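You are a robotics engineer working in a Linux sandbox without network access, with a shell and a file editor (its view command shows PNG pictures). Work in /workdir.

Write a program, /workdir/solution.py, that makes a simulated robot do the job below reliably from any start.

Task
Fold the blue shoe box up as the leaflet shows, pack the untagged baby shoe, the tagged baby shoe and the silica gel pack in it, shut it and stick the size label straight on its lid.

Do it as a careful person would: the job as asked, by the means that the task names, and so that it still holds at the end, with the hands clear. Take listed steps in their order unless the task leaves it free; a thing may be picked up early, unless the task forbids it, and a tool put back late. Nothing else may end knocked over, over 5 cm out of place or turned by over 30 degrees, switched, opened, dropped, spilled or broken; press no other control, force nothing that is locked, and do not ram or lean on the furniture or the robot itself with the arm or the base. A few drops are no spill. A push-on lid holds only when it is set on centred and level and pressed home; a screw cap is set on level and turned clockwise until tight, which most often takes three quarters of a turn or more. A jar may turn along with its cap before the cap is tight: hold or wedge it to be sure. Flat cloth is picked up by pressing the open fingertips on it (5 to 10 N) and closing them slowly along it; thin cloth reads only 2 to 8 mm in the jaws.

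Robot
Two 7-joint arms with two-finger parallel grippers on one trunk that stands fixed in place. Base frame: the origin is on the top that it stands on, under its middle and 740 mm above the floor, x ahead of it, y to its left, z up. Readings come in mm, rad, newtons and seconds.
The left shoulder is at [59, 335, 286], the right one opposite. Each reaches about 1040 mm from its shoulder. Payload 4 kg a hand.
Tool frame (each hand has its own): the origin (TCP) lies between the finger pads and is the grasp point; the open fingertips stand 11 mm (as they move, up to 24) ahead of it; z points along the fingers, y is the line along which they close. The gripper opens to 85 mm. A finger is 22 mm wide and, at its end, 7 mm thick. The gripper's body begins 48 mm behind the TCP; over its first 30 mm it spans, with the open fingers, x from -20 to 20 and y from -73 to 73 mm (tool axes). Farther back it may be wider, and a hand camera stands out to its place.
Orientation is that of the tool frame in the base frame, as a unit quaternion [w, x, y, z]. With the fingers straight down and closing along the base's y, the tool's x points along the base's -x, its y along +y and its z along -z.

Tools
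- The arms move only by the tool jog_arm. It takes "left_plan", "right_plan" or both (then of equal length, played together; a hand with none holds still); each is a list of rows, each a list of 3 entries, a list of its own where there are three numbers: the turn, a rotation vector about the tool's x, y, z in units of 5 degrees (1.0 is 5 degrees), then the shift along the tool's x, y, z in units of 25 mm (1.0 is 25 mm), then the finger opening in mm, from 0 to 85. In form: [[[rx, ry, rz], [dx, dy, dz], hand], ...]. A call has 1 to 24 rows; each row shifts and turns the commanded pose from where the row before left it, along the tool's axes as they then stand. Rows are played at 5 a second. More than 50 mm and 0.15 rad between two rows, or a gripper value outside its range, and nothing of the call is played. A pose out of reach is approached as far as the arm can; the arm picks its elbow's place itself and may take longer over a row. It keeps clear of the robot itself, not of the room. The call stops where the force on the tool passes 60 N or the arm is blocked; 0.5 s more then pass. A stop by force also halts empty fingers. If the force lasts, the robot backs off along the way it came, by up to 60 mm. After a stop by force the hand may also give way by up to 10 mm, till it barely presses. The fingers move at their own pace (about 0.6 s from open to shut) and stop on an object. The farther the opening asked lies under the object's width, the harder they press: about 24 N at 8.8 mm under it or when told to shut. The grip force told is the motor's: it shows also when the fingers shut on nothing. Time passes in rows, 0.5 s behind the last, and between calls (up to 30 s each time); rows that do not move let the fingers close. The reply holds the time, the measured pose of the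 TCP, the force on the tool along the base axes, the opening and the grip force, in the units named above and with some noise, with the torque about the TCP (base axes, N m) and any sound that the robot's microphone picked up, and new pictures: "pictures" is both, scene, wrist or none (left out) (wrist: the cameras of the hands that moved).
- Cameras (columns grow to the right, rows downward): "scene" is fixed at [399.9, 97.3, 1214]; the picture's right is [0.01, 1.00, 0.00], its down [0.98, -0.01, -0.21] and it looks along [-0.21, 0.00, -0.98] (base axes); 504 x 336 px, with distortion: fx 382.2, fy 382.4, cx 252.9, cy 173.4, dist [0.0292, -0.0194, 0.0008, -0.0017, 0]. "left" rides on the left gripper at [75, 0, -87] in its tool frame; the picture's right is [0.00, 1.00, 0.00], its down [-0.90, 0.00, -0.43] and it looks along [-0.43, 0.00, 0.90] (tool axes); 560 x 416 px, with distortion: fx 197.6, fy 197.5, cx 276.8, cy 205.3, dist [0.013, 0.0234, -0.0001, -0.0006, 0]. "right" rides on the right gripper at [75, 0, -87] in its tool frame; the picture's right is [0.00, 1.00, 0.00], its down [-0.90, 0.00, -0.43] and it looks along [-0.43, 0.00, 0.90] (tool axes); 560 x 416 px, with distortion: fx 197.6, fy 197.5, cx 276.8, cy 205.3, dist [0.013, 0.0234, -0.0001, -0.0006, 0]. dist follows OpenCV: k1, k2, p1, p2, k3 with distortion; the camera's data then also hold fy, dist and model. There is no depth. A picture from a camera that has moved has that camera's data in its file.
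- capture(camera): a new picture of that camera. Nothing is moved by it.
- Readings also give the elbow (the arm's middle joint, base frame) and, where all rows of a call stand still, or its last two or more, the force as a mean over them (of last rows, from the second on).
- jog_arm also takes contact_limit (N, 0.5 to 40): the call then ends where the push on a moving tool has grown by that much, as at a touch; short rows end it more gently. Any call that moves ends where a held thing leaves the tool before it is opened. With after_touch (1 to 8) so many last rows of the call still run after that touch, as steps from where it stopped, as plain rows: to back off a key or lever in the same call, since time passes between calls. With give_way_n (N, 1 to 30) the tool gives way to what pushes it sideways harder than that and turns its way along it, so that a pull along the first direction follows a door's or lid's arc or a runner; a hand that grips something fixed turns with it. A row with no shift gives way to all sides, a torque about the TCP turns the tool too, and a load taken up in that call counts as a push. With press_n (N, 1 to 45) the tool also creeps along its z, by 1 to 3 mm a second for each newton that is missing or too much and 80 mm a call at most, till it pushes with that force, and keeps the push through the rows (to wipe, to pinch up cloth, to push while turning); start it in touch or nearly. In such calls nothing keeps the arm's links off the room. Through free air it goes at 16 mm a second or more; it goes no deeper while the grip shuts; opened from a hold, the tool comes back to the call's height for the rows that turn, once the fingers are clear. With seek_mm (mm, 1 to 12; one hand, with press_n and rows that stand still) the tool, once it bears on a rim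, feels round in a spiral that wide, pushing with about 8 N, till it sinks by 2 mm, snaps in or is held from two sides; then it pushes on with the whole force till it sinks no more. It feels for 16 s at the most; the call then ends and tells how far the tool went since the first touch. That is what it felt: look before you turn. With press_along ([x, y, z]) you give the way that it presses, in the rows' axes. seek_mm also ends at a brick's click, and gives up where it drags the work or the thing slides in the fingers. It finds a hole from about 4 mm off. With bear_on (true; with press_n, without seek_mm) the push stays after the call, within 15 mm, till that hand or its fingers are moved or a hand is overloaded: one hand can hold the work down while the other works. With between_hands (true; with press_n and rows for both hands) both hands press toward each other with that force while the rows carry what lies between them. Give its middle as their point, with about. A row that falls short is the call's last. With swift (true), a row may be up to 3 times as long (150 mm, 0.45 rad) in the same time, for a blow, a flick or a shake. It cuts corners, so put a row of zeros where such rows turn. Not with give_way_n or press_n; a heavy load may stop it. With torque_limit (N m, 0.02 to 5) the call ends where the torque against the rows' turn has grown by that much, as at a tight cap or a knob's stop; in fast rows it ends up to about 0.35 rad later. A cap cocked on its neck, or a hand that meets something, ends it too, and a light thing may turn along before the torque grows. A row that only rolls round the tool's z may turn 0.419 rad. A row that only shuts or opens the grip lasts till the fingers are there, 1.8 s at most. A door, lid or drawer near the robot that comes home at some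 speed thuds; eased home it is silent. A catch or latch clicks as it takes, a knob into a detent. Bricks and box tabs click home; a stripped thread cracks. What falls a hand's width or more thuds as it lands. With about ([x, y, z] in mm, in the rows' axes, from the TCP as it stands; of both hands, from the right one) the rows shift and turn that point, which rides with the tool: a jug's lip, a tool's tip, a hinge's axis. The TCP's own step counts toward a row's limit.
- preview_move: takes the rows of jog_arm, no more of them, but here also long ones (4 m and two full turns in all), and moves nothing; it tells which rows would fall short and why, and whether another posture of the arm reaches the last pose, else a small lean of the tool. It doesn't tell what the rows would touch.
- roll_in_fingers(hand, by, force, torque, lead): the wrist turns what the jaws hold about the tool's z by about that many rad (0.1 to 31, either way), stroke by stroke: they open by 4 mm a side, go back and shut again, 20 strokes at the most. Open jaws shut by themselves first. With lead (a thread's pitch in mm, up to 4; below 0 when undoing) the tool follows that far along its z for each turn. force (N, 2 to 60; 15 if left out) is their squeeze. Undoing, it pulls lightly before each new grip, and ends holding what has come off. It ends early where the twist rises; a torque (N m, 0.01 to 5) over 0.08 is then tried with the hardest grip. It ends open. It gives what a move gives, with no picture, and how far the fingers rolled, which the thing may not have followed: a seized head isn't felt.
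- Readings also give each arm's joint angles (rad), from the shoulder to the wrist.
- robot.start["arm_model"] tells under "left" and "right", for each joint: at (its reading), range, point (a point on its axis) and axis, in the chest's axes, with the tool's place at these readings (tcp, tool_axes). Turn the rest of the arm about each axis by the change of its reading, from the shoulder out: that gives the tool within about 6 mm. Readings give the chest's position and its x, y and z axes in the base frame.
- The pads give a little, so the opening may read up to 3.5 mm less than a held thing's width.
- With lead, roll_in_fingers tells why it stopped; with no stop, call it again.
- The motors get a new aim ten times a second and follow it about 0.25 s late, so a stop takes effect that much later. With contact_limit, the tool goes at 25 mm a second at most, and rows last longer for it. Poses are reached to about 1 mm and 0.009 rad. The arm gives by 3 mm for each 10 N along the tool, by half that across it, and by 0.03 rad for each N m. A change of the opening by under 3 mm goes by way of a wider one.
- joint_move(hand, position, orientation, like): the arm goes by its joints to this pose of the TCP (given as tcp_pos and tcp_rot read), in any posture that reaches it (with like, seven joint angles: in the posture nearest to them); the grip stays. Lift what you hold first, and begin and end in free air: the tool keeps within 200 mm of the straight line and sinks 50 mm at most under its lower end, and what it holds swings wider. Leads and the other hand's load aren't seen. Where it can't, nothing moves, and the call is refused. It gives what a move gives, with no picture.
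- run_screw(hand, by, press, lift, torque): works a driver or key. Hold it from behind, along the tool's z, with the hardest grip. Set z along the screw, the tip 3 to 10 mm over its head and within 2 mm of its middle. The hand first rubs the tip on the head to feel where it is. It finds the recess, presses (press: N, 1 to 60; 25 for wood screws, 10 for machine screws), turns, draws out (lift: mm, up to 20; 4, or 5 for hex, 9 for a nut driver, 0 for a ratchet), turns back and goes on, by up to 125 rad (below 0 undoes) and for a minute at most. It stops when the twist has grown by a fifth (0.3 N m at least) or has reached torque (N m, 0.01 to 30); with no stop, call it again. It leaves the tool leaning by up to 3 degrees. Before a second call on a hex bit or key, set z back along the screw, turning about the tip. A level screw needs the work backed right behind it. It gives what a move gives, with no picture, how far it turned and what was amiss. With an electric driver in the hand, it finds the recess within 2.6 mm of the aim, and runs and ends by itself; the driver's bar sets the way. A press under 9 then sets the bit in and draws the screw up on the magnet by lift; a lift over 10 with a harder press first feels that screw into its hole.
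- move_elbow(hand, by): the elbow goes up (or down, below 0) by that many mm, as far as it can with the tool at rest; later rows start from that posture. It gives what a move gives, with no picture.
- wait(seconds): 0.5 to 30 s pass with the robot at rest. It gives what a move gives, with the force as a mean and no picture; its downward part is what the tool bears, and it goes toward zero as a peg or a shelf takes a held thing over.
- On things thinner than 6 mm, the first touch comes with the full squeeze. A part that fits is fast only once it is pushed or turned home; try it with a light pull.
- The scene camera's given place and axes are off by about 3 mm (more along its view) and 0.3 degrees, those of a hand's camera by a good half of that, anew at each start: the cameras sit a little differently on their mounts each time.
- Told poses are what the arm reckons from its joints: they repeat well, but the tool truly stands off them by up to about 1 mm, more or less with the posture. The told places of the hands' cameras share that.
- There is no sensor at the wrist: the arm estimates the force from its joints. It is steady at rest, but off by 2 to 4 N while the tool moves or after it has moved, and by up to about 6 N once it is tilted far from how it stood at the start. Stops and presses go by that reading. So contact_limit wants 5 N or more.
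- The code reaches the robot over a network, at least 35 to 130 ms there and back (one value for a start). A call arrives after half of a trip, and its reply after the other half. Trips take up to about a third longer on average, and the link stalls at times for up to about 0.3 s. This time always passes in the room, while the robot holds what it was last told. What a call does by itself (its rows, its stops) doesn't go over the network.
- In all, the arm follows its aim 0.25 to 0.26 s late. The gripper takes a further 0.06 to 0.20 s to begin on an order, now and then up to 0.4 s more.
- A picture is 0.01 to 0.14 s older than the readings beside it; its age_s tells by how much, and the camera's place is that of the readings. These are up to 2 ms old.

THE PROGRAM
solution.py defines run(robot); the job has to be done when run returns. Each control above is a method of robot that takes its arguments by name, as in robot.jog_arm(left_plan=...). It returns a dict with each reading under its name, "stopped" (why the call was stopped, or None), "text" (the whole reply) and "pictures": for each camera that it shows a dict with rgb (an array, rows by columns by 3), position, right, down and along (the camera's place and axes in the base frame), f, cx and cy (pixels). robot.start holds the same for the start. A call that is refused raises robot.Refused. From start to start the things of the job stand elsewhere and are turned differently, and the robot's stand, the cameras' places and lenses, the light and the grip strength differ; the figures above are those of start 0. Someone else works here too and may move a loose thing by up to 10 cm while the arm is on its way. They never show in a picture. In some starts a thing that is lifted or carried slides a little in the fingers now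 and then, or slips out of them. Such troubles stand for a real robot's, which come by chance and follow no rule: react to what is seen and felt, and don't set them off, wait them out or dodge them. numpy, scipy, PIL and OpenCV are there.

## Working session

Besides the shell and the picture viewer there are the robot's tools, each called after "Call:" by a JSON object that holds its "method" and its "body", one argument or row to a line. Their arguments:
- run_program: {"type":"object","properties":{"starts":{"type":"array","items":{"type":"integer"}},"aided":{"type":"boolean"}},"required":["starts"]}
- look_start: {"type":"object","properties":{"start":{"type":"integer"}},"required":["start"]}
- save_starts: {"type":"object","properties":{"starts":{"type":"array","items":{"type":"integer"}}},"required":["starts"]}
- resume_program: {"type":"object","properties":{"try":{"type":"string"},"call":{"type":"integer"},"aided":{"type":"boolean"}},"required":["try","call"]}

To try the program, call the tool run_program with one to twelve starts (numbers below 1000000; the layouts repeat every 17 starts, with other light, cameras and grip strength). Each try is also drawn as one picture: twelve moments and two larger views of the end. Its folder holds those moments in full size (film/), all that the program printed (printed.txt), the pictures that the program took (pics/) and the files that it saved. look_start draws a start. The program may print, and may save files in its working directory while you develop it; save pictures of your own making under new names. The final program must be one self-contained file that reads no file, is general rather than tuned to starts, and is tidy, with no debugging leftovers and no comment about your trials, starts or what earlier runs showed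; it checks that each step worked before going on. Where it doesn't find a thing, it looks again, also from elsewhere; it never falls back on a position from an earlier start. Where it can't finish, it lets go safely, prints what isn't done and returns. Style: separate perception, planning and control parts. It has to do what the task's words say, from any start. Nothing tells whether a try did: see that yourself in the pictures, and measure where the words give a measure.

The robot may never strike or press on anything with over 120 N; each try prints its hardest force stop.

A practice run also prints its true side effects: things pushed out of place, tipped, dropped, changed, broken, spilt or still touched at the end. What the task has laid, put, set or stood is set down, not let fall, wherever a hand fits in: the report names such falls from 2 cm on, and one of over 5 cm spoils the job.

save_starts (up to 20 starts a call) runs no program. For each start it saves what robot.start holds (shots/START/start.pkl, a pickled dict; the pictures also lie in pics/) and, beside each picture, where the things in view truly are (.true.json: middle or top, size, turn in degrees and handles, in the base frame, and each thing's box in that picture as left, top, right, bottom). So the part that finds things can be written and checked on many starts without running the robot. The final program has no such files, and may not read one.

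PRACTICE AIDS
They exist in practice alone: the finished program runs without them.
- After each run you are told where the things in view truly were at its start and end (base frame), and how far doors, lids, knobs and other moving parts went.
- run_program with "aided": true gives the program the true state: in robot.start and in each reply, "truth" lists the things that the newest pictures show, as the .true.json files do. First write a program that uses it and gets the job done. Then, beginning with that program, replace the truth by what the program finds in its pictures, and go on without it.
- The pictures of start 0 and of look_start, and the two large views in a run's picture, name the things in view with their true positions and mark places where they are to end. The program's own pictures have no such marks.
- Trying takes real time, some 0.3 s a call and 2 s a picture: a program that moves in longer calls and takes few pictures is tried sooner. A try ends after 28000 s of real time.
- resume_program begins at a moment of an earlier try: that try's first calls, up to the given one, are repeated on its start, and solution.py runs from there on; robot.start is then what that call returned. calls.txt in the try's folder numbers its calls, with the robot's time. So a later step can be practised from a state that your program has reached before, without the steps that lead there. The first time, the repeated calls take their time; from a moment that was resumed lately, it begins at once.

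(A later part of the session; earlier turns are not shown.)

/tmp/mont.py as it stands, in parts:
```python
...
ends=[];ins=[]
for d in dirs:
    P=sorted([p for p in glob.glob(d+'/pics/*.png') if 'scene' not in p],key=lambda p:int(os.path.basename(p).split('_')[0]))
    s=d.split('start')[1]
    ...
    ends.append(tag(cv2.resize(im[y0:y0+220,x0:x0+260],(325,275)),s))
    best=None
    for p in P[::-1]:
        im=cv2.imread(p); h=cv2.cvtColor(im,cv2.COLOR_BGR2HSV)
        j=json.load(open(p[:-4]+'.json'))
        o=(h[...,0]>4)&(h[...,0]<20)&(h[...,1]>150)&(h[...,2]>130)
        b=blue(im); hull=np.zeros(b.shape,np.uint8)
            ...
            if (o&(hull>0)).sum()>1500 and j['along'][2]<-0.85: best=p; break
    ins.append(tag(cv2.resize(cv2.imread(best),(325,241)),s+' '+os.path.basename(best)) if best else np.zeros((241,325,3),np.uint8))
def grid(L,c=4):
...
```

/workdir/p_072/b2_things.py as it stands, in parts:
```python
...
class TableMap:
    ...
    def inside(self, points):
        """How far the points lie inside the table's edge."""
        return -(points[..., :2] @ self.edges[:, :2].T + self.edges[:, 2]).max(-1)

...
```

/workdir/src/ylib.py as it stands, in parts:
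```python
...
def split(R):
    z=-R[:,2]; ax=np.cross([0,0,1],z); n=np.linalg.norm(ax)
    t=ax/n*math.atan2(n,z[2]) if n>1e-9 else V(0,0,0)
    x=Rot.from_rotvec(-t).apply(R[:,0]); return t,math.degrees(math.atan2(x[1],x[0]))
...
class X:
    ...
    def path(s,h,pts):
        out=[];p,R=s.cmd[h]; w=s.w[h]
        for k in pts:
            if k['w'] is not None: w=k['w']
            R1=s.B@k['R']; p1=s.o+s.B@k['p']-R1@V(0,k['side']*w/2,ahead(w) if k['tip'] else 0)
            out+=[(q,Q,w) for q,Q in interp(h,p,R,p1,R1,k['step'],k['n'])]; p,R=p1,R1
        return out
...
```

View /workdir/v/ends.png

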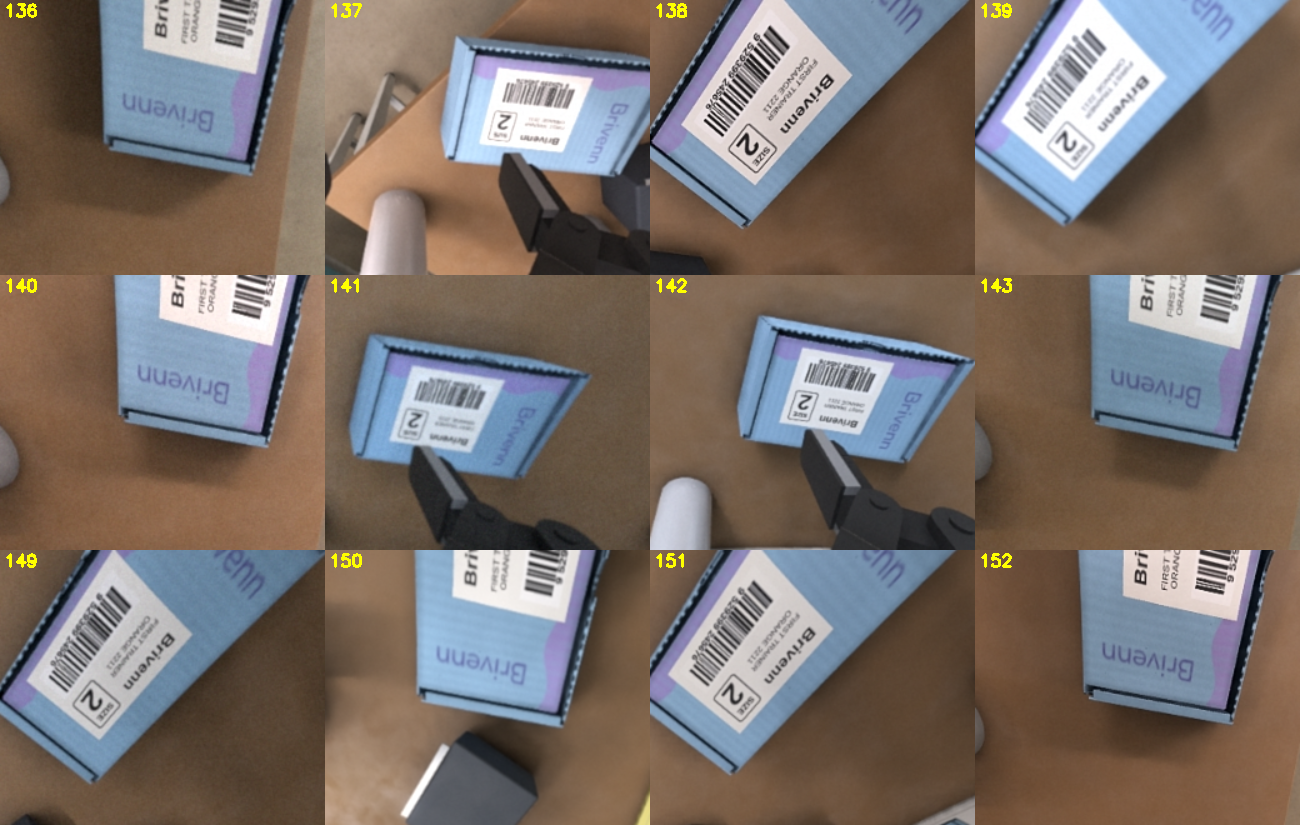

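View /workdir/v/ins.png

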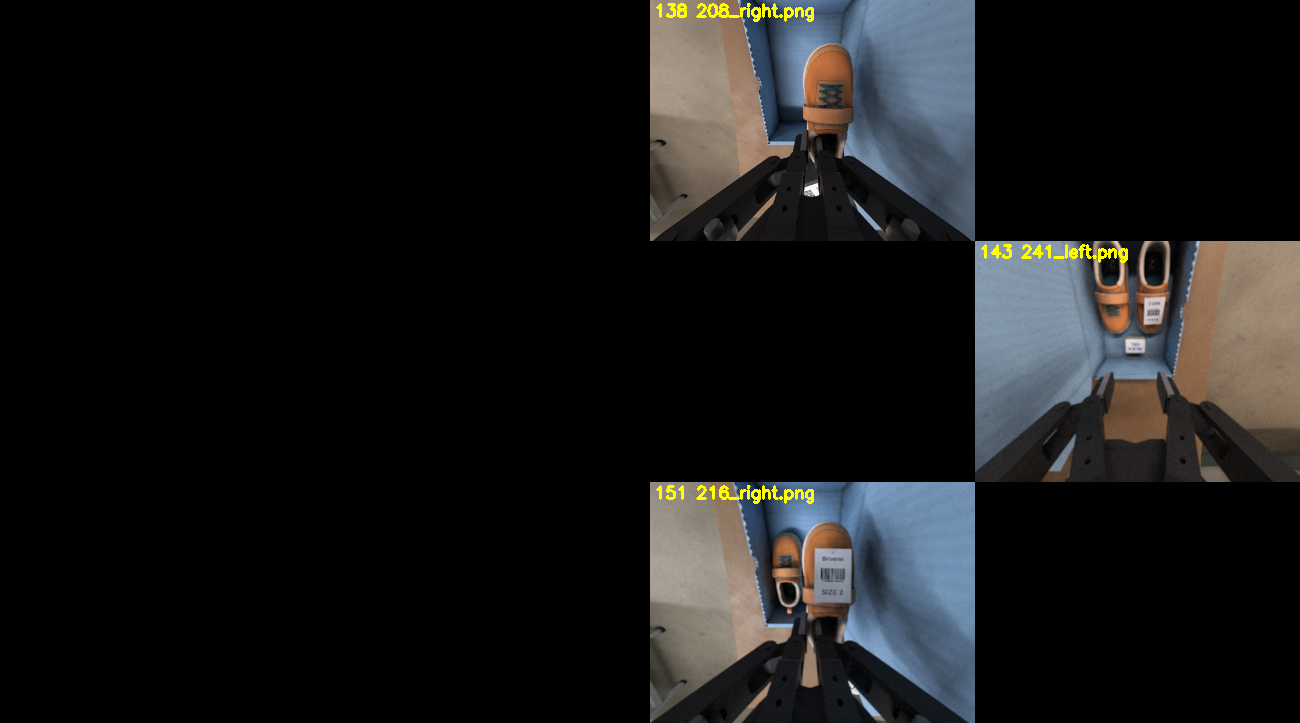

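```bash
cd /workdir; sed -i 's/o=(h\[...,0\]>4)&(h\[...,0\]<20)&(h\[...,1\]>150)&(h\[...,2\]>130)/o=(h[...,0]>4)\&(h[...,0]<20)\&(h[...,1]>110)\&(h[...,2]>70)/; s/>1500 and j\[.along.\]\[2\]<-0.85/>500 and j["along"][2]<-0.8 and inside(j,d)/' /tmp/mont.py
python - <<'E'
s=open('/tmp/mont.py').read()
s=s.replace("for d in dirs:\n","""def inside(j,d):
    return True
for d in dirs:
""",1)
s=s.replace("    for p in P[::-1]:\n","""    C=open(d+'/calls.txt').read()
    for p in [p for p in P[::-1] if int(os.path.basename(p).split('_')[0])<int(os.path.basename(P[-1]).split('_')[0])-130]:
""",1)
open('/tmp/mont.py','w').write(s)
E
python /tmp/mont.py 072; head -5 runs/072_start136/calls.txt; ls runs/072_start136/pics/*.png | xargs -n1 basename | tr '\n' ' '
```

```text
1 5.6 s jog_arm
2 5.7 s capture
3 5.8 s capture
4 6.0 s capture
5 9.0 s jog_arm
000_left.png 000_right.png 000_scene.png 003_left.png 004_right.png 005_scene.png 007_left.png 008_right.png 009_scene.png 012_left.png 013_right.png 020_left.png 023_left.png 026_left.png 029_left.png 036_left.png 037_right.png 043_left.png 044_right.png 049_left.png 050_right.png 055_left.png 056_right.png 062_left.png 063_right.png 070_left.png 071_right.png 078_left.png 079_right.png 086_left.png 087_right.png 100_left.png 101_right.png 105_left.png 106_right.png 110_left.png 111_right.png 117_left.png 118_right.png 127_left.png 128_right.png 164_left.png 165_right.png 170_left.png 171_right.png 173_left.png 174_right.png 178_left.png 179_right.png 184_left.png 185_right.png 194_left.png 195_right.png 212_left.png 213_right.png 220_left.png 221_right.png 223_left.png 226_left.png 230_left.png 231_scene.png 235_left.png 237_left.png 240_left.png 245_left.png 246_scene.png 250_left.png 252_left.png 255_left.png 258_left.png 261_left.png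 264_left.png 268_left.png 269_scene.png 273_left.png 275_left.png 276_right.png 284_left.png 285_right.png 297_left.png 298_right.png 308_left.png 309_right.png 314_left.png 315_right.png 317_left.png 321_left.png 386_right.png 387_scene.png 388_right.png 389_scene.png 406_left.png 407_right.png 408_left.png 409_right.png 
```

View /workdir/v/ins.png

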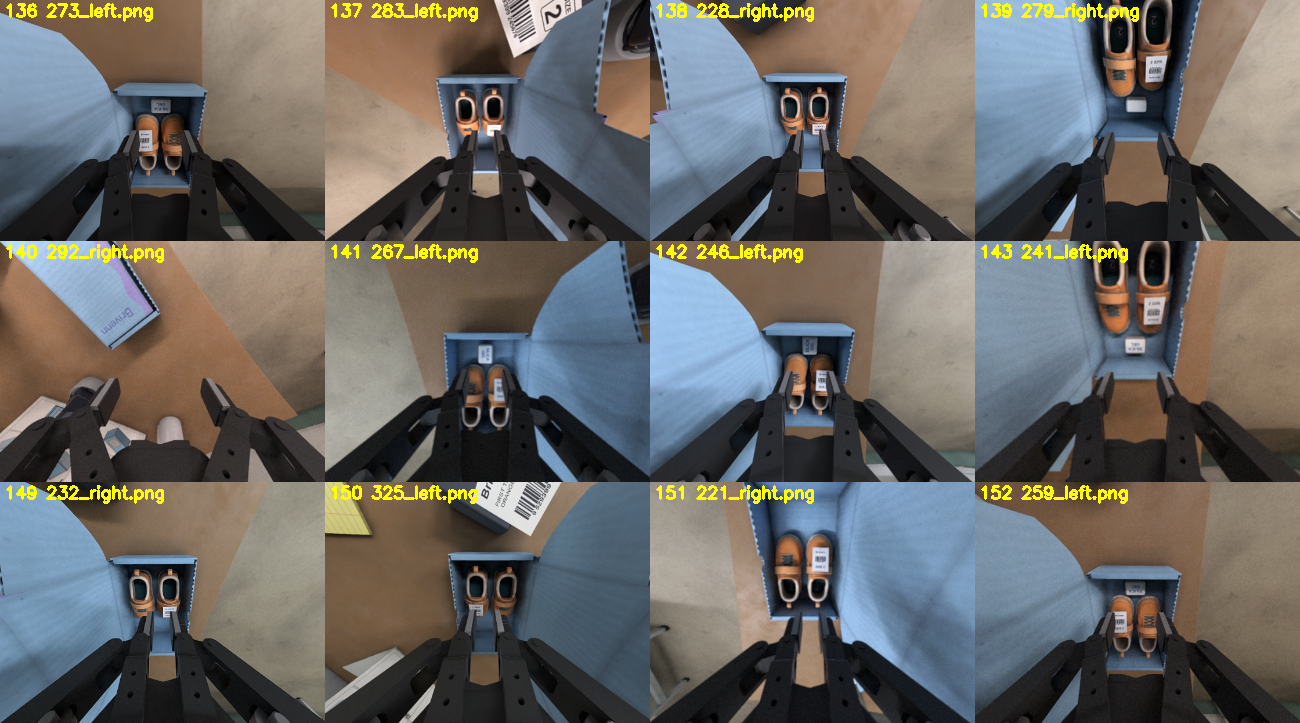

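```bash
cd /workdir; python - <<'E'
s=open('/tmp/mont.py').read()
a=s.index("    best=None"); b=s.index("    ins.append")
s=s[:a]+"""    N=lambda p:int(os.path.basename(p).split('_')[0])
    S=[N(p) for p in glob.glob(d+'/pics/*scene.png')]; S.sort()
    while S[-1]-S[-2]<25 and S[-1]>N(P[-1])-60: S.pop()
    S.pop()
    best=[p for p in P if N(p)>S[-1]][0]
"""+s[b:]
open('/tmp/mont.py','w').write(s)
E
python /tmp/mont.py 072
```

```text
(no output)
```

View /workdir/v/ins.png

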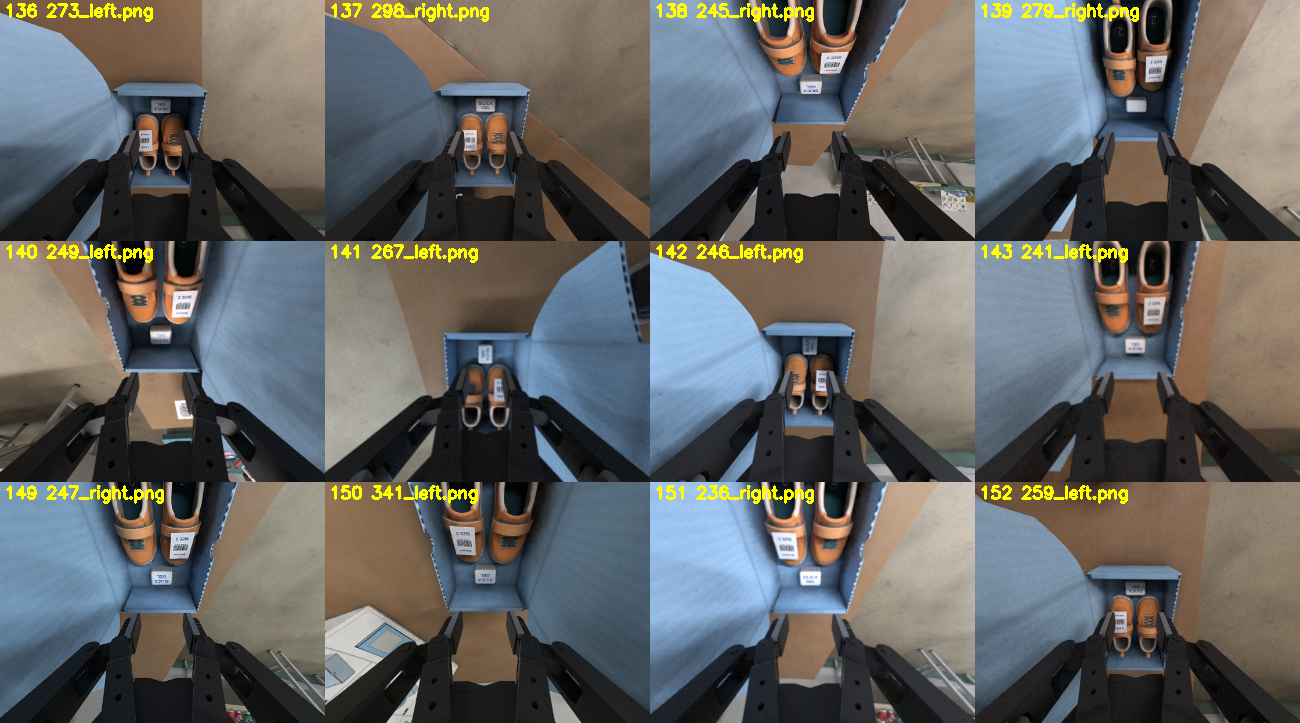

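```bash
cd /workdir; cat p/a_geometry.py
```

```text
"""Fold the shoe box, pack two baby shoes and a silica gel pack in it, shut it and label it.

Parts: geometry and models, perception, planning, control, and the job itself.
Lengths are in mm, angles in degrees, forces in N.

The box's frame has its origin in the middle of the floor panel; u runs along the box, v toward the
lid. A side of the box is +1 or -1, the sign of u.
"""
import copy
import itertools
import math
import re
from contextlib import suppress
from typing import NamedTuple

import cv2
import numpy as np
from scipy import ndimage
from scipy.spatial import ConvexHull
from scipy.spatial.transform import Rotation

# ======================================================================================
# Geometry and models
# ======================================================================================

HANDS = ('left', 'right')
SHOULDER = {'left': np.array([59., 335., 286.]), 'right': np.array([59., -335., 286.])}
UPPER_ARM, FOREARM, WRIST_TO_TCP = 420.8, 314.4, 309.5
STAND_RODS = [(np.array(one, float), np.array(two, float), radius) for one, two, radius in (
    ((60, 330, 0), (60, 330, 300), 48), ((60, -330, 0), (60, -330, 300), 48),
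    ((0, 0, 0), (0, 0, 40), 50), ((0, 0, 100), (-125, 0, 600), 25))]
FRONT, BACK = -90, 90                      # azimuths in the box's frame


class Trouble(Exception):
    """A step did not work."""


class OutOfReach(Trouble):
    """An arm fell well short of a pose."""

    def __init__(self, hand):
        super().__init__(f'a pose was out of reach of the {hand} hand')
        self.hand = hand


class Blocked(Trouble):
    """A move was stopped by force."""


class Slipped(Trouble):
    """A carried thing has left the fingers."""


def vec(*values):
    return np.array(values, float)


def sin(angle):
    return math.sin(math.radians(angle))


def cos(angle):
    return math.cos(math.radians(angle))


def wrap(angle):
    return (angle + 180) % 360 - 180


def norm(vectors):
    return np.linalg.norm(vectors, axis=-1)


def by_cost(entry):
    return entry[0]


def other(hand):
    return 'left' if hand == 'right' else 'right'


def outward(side):
    """The azimuth that points away from the box on this side."""
    return 90 - 90 * side


def spin(angle):
    return np.array([[cos(angle), -sin(angle), 0], [sin(angle), cos(angle), 0], [0, 0, 1]])


def lean(azimuth, angle):
    """The turn that tips the top of an upright thing toward the azimuth."""
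    tip_over = np.array([[cos(angle), 0, sin(angle)], [0, 1, 0], [-sin(angle), 0, cos(angle)]])
    return spin(azimuth) @ tip_over @ spin(-azimuth)


def down(camera):
    """The tool's orientation with the fingers straight down and its camera toward this azimuth."""
    return spin(camera + 180) @ np.diag([-1., 1., -1.])


def fingertip(width):
    """How far the fingertips stand ahead of the TCP at this opening."""
    return 11.2 + 0.963 * (math.sqrt(56.7 ** 2 - (width / 2 - 5.5) ** 2) - 43)


class Way(NamedTuple):
    """A waypoint: pose of the TCP and opening, reached in at least `rows` rows of at most `step` mm."""
    p: np.ndarray
    R: np.ndarray
    width: float
    step: float = 45
    rows: int = 1

    def opened(self, width, rows=3):
        return Way(self.p, self.R, width, self.step, rows)

    def drawn_back(self, distance, step=45):
        return Way(self.p - self.R[:, 2] * distance, self.R, self.width, step)

    def shifted(self, shift, step=45):
        return Way(self.p + np.asarray(shift, float), self.R, self.width, step)

    def turned(self, turn, about):
        return Way(about + turn @ (self.p - about), turn @ self.R, self.width)

    def apart(self, way):
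        """The distance between two poses; a turn counts by how far it moves a point 100 mm from its axis."""
        return norm(self.p - way.p) + 100 * Rotation.from_matrix(self.R.T @ way.R).magnitude()

    def paced(self, step):
        return self._replace(step=step)


def stacked(ways):
    return np.array([way.p for way in ways]), np.array([way.R for way in ways])


def tcp_at(point, R, width, **pace):
    return Way(vec(*point), R, width, **pace)


def tips_at(point, R, width, finger=0, **pace):
    """Put the point between the fingertips, or on the pad of one finger (+1, -1: the tool's y)."""
    return Way(vec(*point) - R @ vec(0, finger * width / 2, fingertip(width)), R, width, **pace)


class Frame(NamedTuple):
    """Where a thing stands on the table."""
    x: float
    y: float
    yaw: float

    @property
    def origin(self):
        return vec(self.x, self.y, 0)

    def place(self, points):
        return np.asarray(points, float) @ spin(self.yaw).T + self.origin

    def local(self, points):
        return (np.asarray(points, float) - self.origin) @ spin(self.yaw)

    def way(self, way):
        return way._replace(p=self.place(way.p), R=spin(self.yaw) @ way.R)

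    def frame(self, inner):
        return Frame(*self.place(inner.origin)[:2], wrap(self.yaw + inner.yaw))

    def inverse(self):
        return Frame(*self.local(np.zeros(3))[:2], -self.yaw)

    def toward(self, goal, share):
        return Frame(self.x + (goal.x - self.x) * share, self.y + (goal.y - self.y) * share,
                     self.yaw + wrap(goal.yaw - self.yaw) * share)

    def distance(self, goal):
        """About how far the ends of the box move between the two."""
        return math.hypot(goal.x - self.x, goal.y - self.y) + 2.5 * abs(wrap(goal.yaw - self.yaw))


BASE = Frame(0, 0, 0)


def _box_panels():
    """name: (parent, a point on its crease, direction away from the crease, outline when flat)."""
    def band(near, far, half):
        return [(half, near), (half, far), (-half, far), (-half, near)]

    panels = {
        'floor': (None, None, None, band(-66.5, 66.5, 108)),
        'front': ('floor', (0, -66.5), FRONT, band(-66.5, -141.5, 105)),
        'back': ('floor', (0, 66.5), BACK, band(66.5, 142, 105)),
        'lid': ('back', (0, 142), BACK, band(142, 271, 97)),
        'flap': ('lid', (0, 271), BACK, band(271, 340.3, 93)),
    }
    ear = [(105, 69), (168, 69), (168, 123), (143, 137.5), (105, 139.5)]
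    for side in (1, -1):
        for name, parent, crease, outline in (
                ('front ear', 'front', 105, [(u, -v) for u, v in ear]),
                ('back ear', 'back', 105, ear),
                ('wing', 'lid', 97, [(97, 143), (130, 156), (146, 173), (164, 199), (164, 242), (97, 266)]),
                ('outer', 'floor', 108, [(108, -68), (183, -68), (183, 68), (108, 68)]),
                ('top', ('outer', side), 183, [(183, -65), (190, -65), (190, 65), (183, 65)]),
                ('inner', ('top', side), 190, [(190, -63.5), (264, -61), (264, 61), (190, 63.5)])):
            panels[name, side] = (parent, (crease * side, 0), outward(side), [(u * side, v) for u, v in outline])
    return panels


PANELS = _box_panels()
CARD = 3.


def panel_poses(folds):
    """Turn and shift of each panel from its flat place, for these crease angles."""
    poses = {'floor': (np.eye(3), np.zeros(3))}
    for name, (parent, crease, azimuth, _) in PANELS.items():
        if parent is not None:
            turn, crease = lean(azimuth, -folds.get(name, 0)), vec(*crease, CARD / 2)
            R, shift = poses[parent]
            poses[name] = (R @ turn, R @ (crease - turn @ crease) + shift)
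    return poses


def panel_outlines(folds, level=CARD / 2):
    """The outline of each panel in the box's frame, at this level within the card."""
    return {name: np.array([(u, v, level) for u, v in PANELS[name][3]]) @ R.T + shift
            for name, (R, shift) in panel_poses(folds).items()}


def side_folded(side):
    return {(name, side): 90 for name in ('front ear', 'back ear', 'outer', 'top', 'inner')}


WALLS_UP = {'front': 86, 'back': 85}
OPEN_BOX = {'front': 88, 'back': 85, **side_folded(1), **side_folded(-1)}
SHUT_BOX = {**OPEN_BOX, 'front': 89, 'back': 88, 'lid': 93, 'flap': 87, ('wing', 1): 89, ('wing', -1): 89}

UNTAGGED, TAGGED, GEL, LABEL = 'untagged shoe', 'tagged shoe', 'silica gel pack', 'size label'
SHOE_SIZE, GEL_SIZE, FEEDER_SIZE = (54, 135, 62), (40, 30, 25), (120, 118, 75)
LABEL_SIZE, LABEL_HEIGHT = (102, 92), 75
FEEDER_BEHIND = 37                          # the feeder's middle lies this far behind the label's


def thing_blocks(name):
    """Middle and size of the blocks that a thing fills, in its own frame."""
    if name == LABEL:
        return [((0, FEEDER_BEHIND, FEEDER_SIZE[2] / 2), FEEDER_SIZE), ((0, 0, LABEL_HEIGHT), (*LABEL_SIZE, 4))]
    size = GEL_SIZE if name == GEL else SHOE_SIZE
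    return [((0, 0, size[2] / 2), size)]


def hand_spheres(width):
    """Middles (tool frame) and radii of spheres that cover a hand and its wrist."""
    half, tip = width / 2, fingertip(width)
    spheres = [(0, 0, -72, 28), (0, 0, -112, 42), (0, 0, -155, 47), (0, 0, -205, 47), (0, 0, -255, 47),
               (0, 0, -WRIST_TO_TCP, 55), (82, 0, -97, 27), (-40, 0, -102, 24)]
    for s in (1, -1):
        spheres += [(0, s * (half + 3), tip - 10, 11), (0, s * (half + 5), tip - 28, 12),
                    (0, s * (half + 16), tip - 48, 17), (0, s * (44 + half / 4), -62, 20), (58, s * 22, -155, 29)]
    spheres = np.array(spheres, float)
    return spheres[:, :3], spheres[:, 3]


def hand_cloud(ways):
    """The spheres of a hand at all these waypoints."""
    middles, radii = [], []
    for way in ways:
        middle, radius = hand_spheres(way.width)
        middles.append(middle @ way.R.T + way.p)
        radii.append(radius)
    return np.vstack(middles), np.concatenate(radii)


def wrist_and_forearm(hand, p, R):
    """The wrist as seen from the shoulder, and the way the forearm points with the elbow up. Takes stacks of poses."""
    wrist = p - WRIST_TO_TCP * R[..., 2] - SHOULDER[hand]
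    distance = norm(wrist)[..., None]
    along = wrist / distance
    cone = np.arccos(np.clip((FOREARM ** 2 + distance ** 2 - UPPER_ARM ** 2) / (2 * FOREARM * distance), -1, 1))
    up = vec(0, 0, 1) - along * along[..., 2:]
    return wrist, along * np.cos(cone) - up / norm(up)[..., None] * np.sin(cone)


def arm_cloud(hand, ways):
    """The spheres of a hand and its forearm at all these waypoints."""
    (middles, radii), (wrist, forearm) = hand_cloud(ways), wrist_and_forearm(hand, *stacked(ways))
    more = np.vstack([SHOULDER[hand] + wrist - forearm * back for back in (75, 150, 225, 300)])
    return np.vstack([middles, more]), np.append(radii, np.full(len(more), 48))


def whole_arm(hand, way, elbow=None):
    """Spheres round a whole arm. Where the elbow's place is only reckoned, they are larger toward it."""
    (middles, radii), (wrist, forearm) = hand_cloud([way]), wrist_and_forearm(hand, way.p, way.R)
    doubt, elbow = (30, wrist - forearm * FOREARM) if elbow is None else (5, elbow - SHOULDER[hand])
    shares = vec(0.25, 0.5, 0.75, 1)[:, None]
    more = SHOULDER[hand] + np.vstack([wrist + (elbow - wrist) * shares, elbow * shares])
    return np.vstack([middles, more]), np.concatenate([radii, *[48 + doubt * shares[:, 0]] * 2])


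def elbow_lean(hand, p, R):
    """How far the elbow stands out from over the shoulder toward the wrist. Near zero, the first joints may wind up."""
    wrist, forearm = wrist_and_forearm(hand, p, R)
    return ((wrist - forearm * FOREARM)[..., :2] * wrist[..., :2]).sum(-1) / norm(wrist[..., :2])


def arm_posture(hand, p, R):
    """Wrist distance from the shoulder, least bend of the wrist, and roll of the last joint.

    The roll is 0 where the camera faces the way the forearm points.
    """
    wrist, forearm = wrist_and_forearm(hand, p, R)
    distance = norm(wrist)
    to_hand, to_forearm = (np.arccos(np.clip((wrist * axis).sum(-1) / distance, -1, 1))
                           for axis in (R[..., 2], forearm))
    roll = np.arctan2((forearm * R[..., 1]).sum(-1), (forearm * R[..., 0]).sum(-1))
    return distance, np.degrees(to_hand - to_forearm), np.degrees(roll)


def reach_margin(hand, p, R):
    """Roughly how many mm the poses lie inside what the arm reaches."""
    distance, bend, _ = arm_posture(hand, p, R)
    return np.minimum(np.minimum(distance - 255, 712 - distance), 4 * (110 - bend))


def straight(start, goal):
    """Waypoints, one to a row, on the straight way between two."""
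    turn = Rotation.from_matrix(start.R.T @ goal.R).as_rotvec()
    rows = max(goal.rows, math.ceil(norm(goal.p - start.p) / goal.step), math.ceil(norm(turn) / 0.14))
    return [Way(start.p + (goal.p - start.p) * share, start.R @ Rotation.from_rotvec(turn * share).as_matrix(),
                goal.width) for share in np.arange(1, rows + 1) / rows]


def in_rows(start, ways):
    rows = []
    for way in ways:
        rows += straight(rows[-1] if rows else start, way)
    return rows
```

```bash
cd /workdir; cat p/d1_arms.py p/d3_crew.py; tail -15 p/d2_cell.py
```

```text
# ======================================================================================
# Control
# ======================================================================================

class Arms:
    """Plays waypoints on the robot and keeps track of what each hand was last told."""

    def __init__(self, robot):
        self.robot = robot
        self.reading = robot.start
        self.clicks = 0
        self.told = {hand: self.measured(hand, min(85., self.width(hand))) for hand in HANDS}

    def measured(self, hand, width=None):
        w, x, y, z = self.reading[hand + '_tcp_rot']
        return Way(vec(*self.reading[hand + '_tcp_pos']), Rotation.from_quat([x, y, z, w]).as_matrix(),
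                   self.told[hand].width if width is None else width)

    def width(self, hand):
        return self.reading[hand + '_width']

    def force(self, hand):
        return vec(*self.reading[hand + '_ft_force'])

    def lag(self, hand):
        """How far the hand is pushed off the place it was told."""
        return self.measured(hand).p - self.told[hand].p

    def roll(self, hand):
        """The last joint's angle, in the sense of arm_posture."""
        return math.degrees(self.reading[hand + '_joint angles'][6]) * (-1 if hand == 'left' else 1)

    def wait(self, seconds):
        self._note(self.robot.wait(seconds=seconds))

    def picture(self, camera):
        return self.robot.capture(camera=camera)['pictures'][camera]

    def move(self, frame, plans, touch=None, carrying=False):
        """Move the hands through waypoints given in a frame. Tells whether a touch ended the move."""
        return self.play({hand: in_rows(self.told[hand], [frame.way(way) for way in ways])
                          for hand, ways in plans.items()}, touch, carrying)

    def play(self, paths, touch=None, carrying=False):
        """Play waypoints that lie one row apart; the shorter path waits at its end."""
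        for attempt in range(12):
            length = max(map(len, paths.values()))
            paths = {hand: path + path[-1:] * (length - len(path)) for hand, path in paths.items()}
            for first in range(0, length, 24):
                self._jog({hand: path[first:first + 24] for hand, path in paths.items()}, touch)
                stopped, text = self.reading['stopped'], self.reading['text']
                if stopped or 'out of reach' in text:
                    break
            else:
                return False
            self._after_stop(paths)
            let_go = re.search(r'stopped in row (\d+).*held thing left', text)
            if let_go and carrying:
                raise Slipped('the thing slipped out of the fingers')
            if let_go:
                told = first + int(let_go.group(1)) - 1
                row = min(told, 1 + min(range(told, max(first, told - 3) - 1, -1), key=lambda row: sum(
                    round(self.told[hand].apart(path[row])) for hand, path in paths.items())))
                if attempt > 2 and told == length - 1:
                    return False
            elif 'out of reach' in text:
                row = min(first + 24, length) - 1
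                for hand, path in paths.items():
                    if norm(self.told[hand].p - path[row].p) > 20:
                        raise OutOfReach(hand)
                if attempt and row == length - 1:
                    return False
            elif touch is None:
                raise Blocked('a hand was blocked')
            else:
                return True
            paths = {hand: straight(self.told[hand], path[row]) + path[row + 1:] for hand, path in paths.items()}
        raise Trouble('a move was stopped again and again')

    def true_up(self, hand):
        """A stop leaves it unsure just what a hand is told. In free air, that shows in where the hand stands."""
        told, measured = self.told[hand], self.measured(hand)
        turn = Rotation.from_matrix(measured.R @ told.R.T)
        if norm(measured.p - told.p) > 1.6:
            told = told.shifted(0.75 * (measured.p - told.p))
        if turn.magnitude() > 0.008:
            told = told.turned(Rotation.from_rotvec(0.75 * turn.as_rotvec()).as_matrix(), told.p)
        self.told[hand] = told

    def elbow(self, hand):
        return vec(*self.reading[hand + '_elbow'])

    def heading(self, hand, way):
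        """The first joint's angle (rad) with which the arm reaches this waypoint elbow up."""
        x, y, _ = way.p - WRIST_TO_TCP * way.R[:, 2] - SHOULDER[hand]
        return math.atan2(y, x) * (-1 if hand == 'left' else 1)

    def wound_up(self, hand):
        return abs(self.reading[hand + '_joint angles'][0] - self.heading(hand, self.told[hand])) > 1.7

    def unwind(self, hand, goal):
        """Rise, and go to a pose in free air by the joints, so that the arm stands elbow up again."""
        now = self.told[hand]
        self._jog({hand: straight(now, now.shifted((0, 0, max(1, goal.p[2] - now.p[2]))))})
        x, y, z, w = Rotation.from_matrix(goal.R).as_quat()
        with suppress(self.robot.Refused):
            self._note(self.robot.joint_move(hand=hand, position=goal.p.tolist(), orientation=[w, x, y, z],
                                             like=[self.heading(hand, goal), 0.3, 0, 1.6, 0, 1.3, 0]))
        self.told[hand] = self.measured(hand)

    def can_follow(self, hand, path):
        """Ask the robot whether the hand would get through these waypoints."""
        rows = self._rows(hand, path[::-math.ceil(len(path) / 24)][::-1])
        try:
            return 'fall short' not in self.robot.preview_move(**{hand + '_plan': rows})['text']
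        except self.robot.Refused:
            return False

    def _rows(self, hand, path):
        return [[(Rotation.from_matrix(last.R.T @ way.R).as_rotvec(degrees=True) / 5).tolist(),
                 (last.R.T @ (way.p - last.p) / 25).tolist(), float(way.width)]
                for last, way in zip([self.told[hand], *path], path)]

    def _note(self, reading):
        self.reading = reading
        self.clicks += reading['text'].count('click')

    def _jog(self, paths, touch=None):
        call = {} if touch is None else {'contact_limit': touch}
        for hand, path in paths.items():
            call[hand + '_plan'], self.told[hand] = self._rows(hand, path), path[-1]
        self._note(self.robot.jog_arm(**call))

    def _after_stop(self, moved):
        """A stop leaves both hands told to stay where they are; a hand that held on is told again."""
        stopped = self.reading['stopped']
        idle = {hand: self.told[hand] for hand in HANDS if hand not in moved}
        for hand in HANDS if stopped else moved:
            self.told[hand] = self.measured(hand)
        for hand, way in idle.items():
            if norm(way.p - self.told[hand].p) > 2.5:
                self._jog({hand: straight(self.told[hand], way.paced(8))[:24]})
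                if self.reading['stopped']:
                    self.told = {each: self.measured(each) for each in HANDS}



class Crew:
    """The two hands at a script: the one on the given side of the box works, the other one holds."""

    def __init__(self, cell, side, script):
        self.cell, self.arms, self.side, self.script = cell, cell.arms, side, script
        self.worker, self.holder = hand_on(cell.box, side), hand_on(cell.box, -side)

    def approach(self, work=None, hold=None):
        """Travel to these waypoints."""
        self.cell.travel({hand: self.cell.box.way(on_side(self.side, way))
                          for hand, way in ((self.worker, work), (self.holder, hold)) if way is not None})

    def move(self, ways, hand=None, **how):
        return self.arms.move(self.cell.box, {hand or self.worker: [on_side(self.side, way) for way in ways]}, **how)

    def work(self, *names, **how):
        return self.move([way for name in names for way in self.script.work[name]], **how)

    def hold(self, *names):
        self.move([way for name in names for way in self.script.hold[name]], self.holder)

    def steepen_back_wall(self, angle):
        """The holding hand, which has the back wall by its ear, turns the wall further up."""
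        box = self.cell.box
        way = self.arms.told[self.holder].turned(lean(box.yaw + FRONT, angle), box.place((0, 66.5, CARD / 2)))
        self.arms.move(BASE, {self.holder: [way._replace(rows=3)]})

    def expect_card(self, what, hand=None, limits=(1.8, 6.5)):
        if not limits[0] < self.arms.width(hand or self.worker) < limits[1]:
            raise Trouble(f'{what} is not between the fingers')

    def lift_edge(self):
        """Feel for the panel's free edge, press against it and swing it up."""
        edge, box = self.script.edge, self.cell.box
        out = spin(box.yaw) @ (edge.out * (self.side, 1, 1))
        spot = box.place((edge.point + edge.out * edge.length) * (self.side, 1, 1))
        level = -4 if self.cell.table.inside(spot) < -30 else -0.7
        for squeeze in (5.2, 6.8, 8.4, 10.5):
            told = edge.length - 7
            self.move(edge.beside(level) + [edge.against(told, level)])
            for _ in range(4):
                felt = told + self.arms.lag(self.worker) @ out
                if felt - told > squeeze - 0.8:
                    break
                told = felt - squeeze - 0.5
                self.move([edge.against(told, level)])
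            arc = edge.arc(felt, felt - told, level)
            self.move(arc[:6])
            if norm(self.arms.lag(self.worker)) > 2.5:
                self.move(arc[6:])
                return
            self.move([edge.finger(edge.length + 9, 25, 6)])
        raise Trouble('the edge of a panel could not be lifted')

    def let_go(self, hands=HANDS):
        """Set down what is carried, open the fingers, at first only a little, and take the hands back along them."""
        for hand in hands:
            if self.loads.pop(hand, None) and self.arms.width(hand) > max(4, self.arms.told[hand].width + 2):
                way = self.arms.measured(hand)
                with suppress(Trouble):
                    self.arms.move(BASE, {hand: [way.shifted((0, 0, 30 - way.p[2]), step=12)]}, touch=10)
            way = self.arms.measured(hand, min(85., self.arms.width(hand) + 18))
            if way.p[2] < 280:
                wide = way.drawn_back(15).opened(min(85., way.width + 35))
                back = wide.drawn_back(50, step=15)
                with suppress(Trouble):
                    self.arms.move(BASE, {hand: [way.opened(way.width), wide, back, back.shifted((0, 0, 60), step=20)]},
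                                   touch=20)
```

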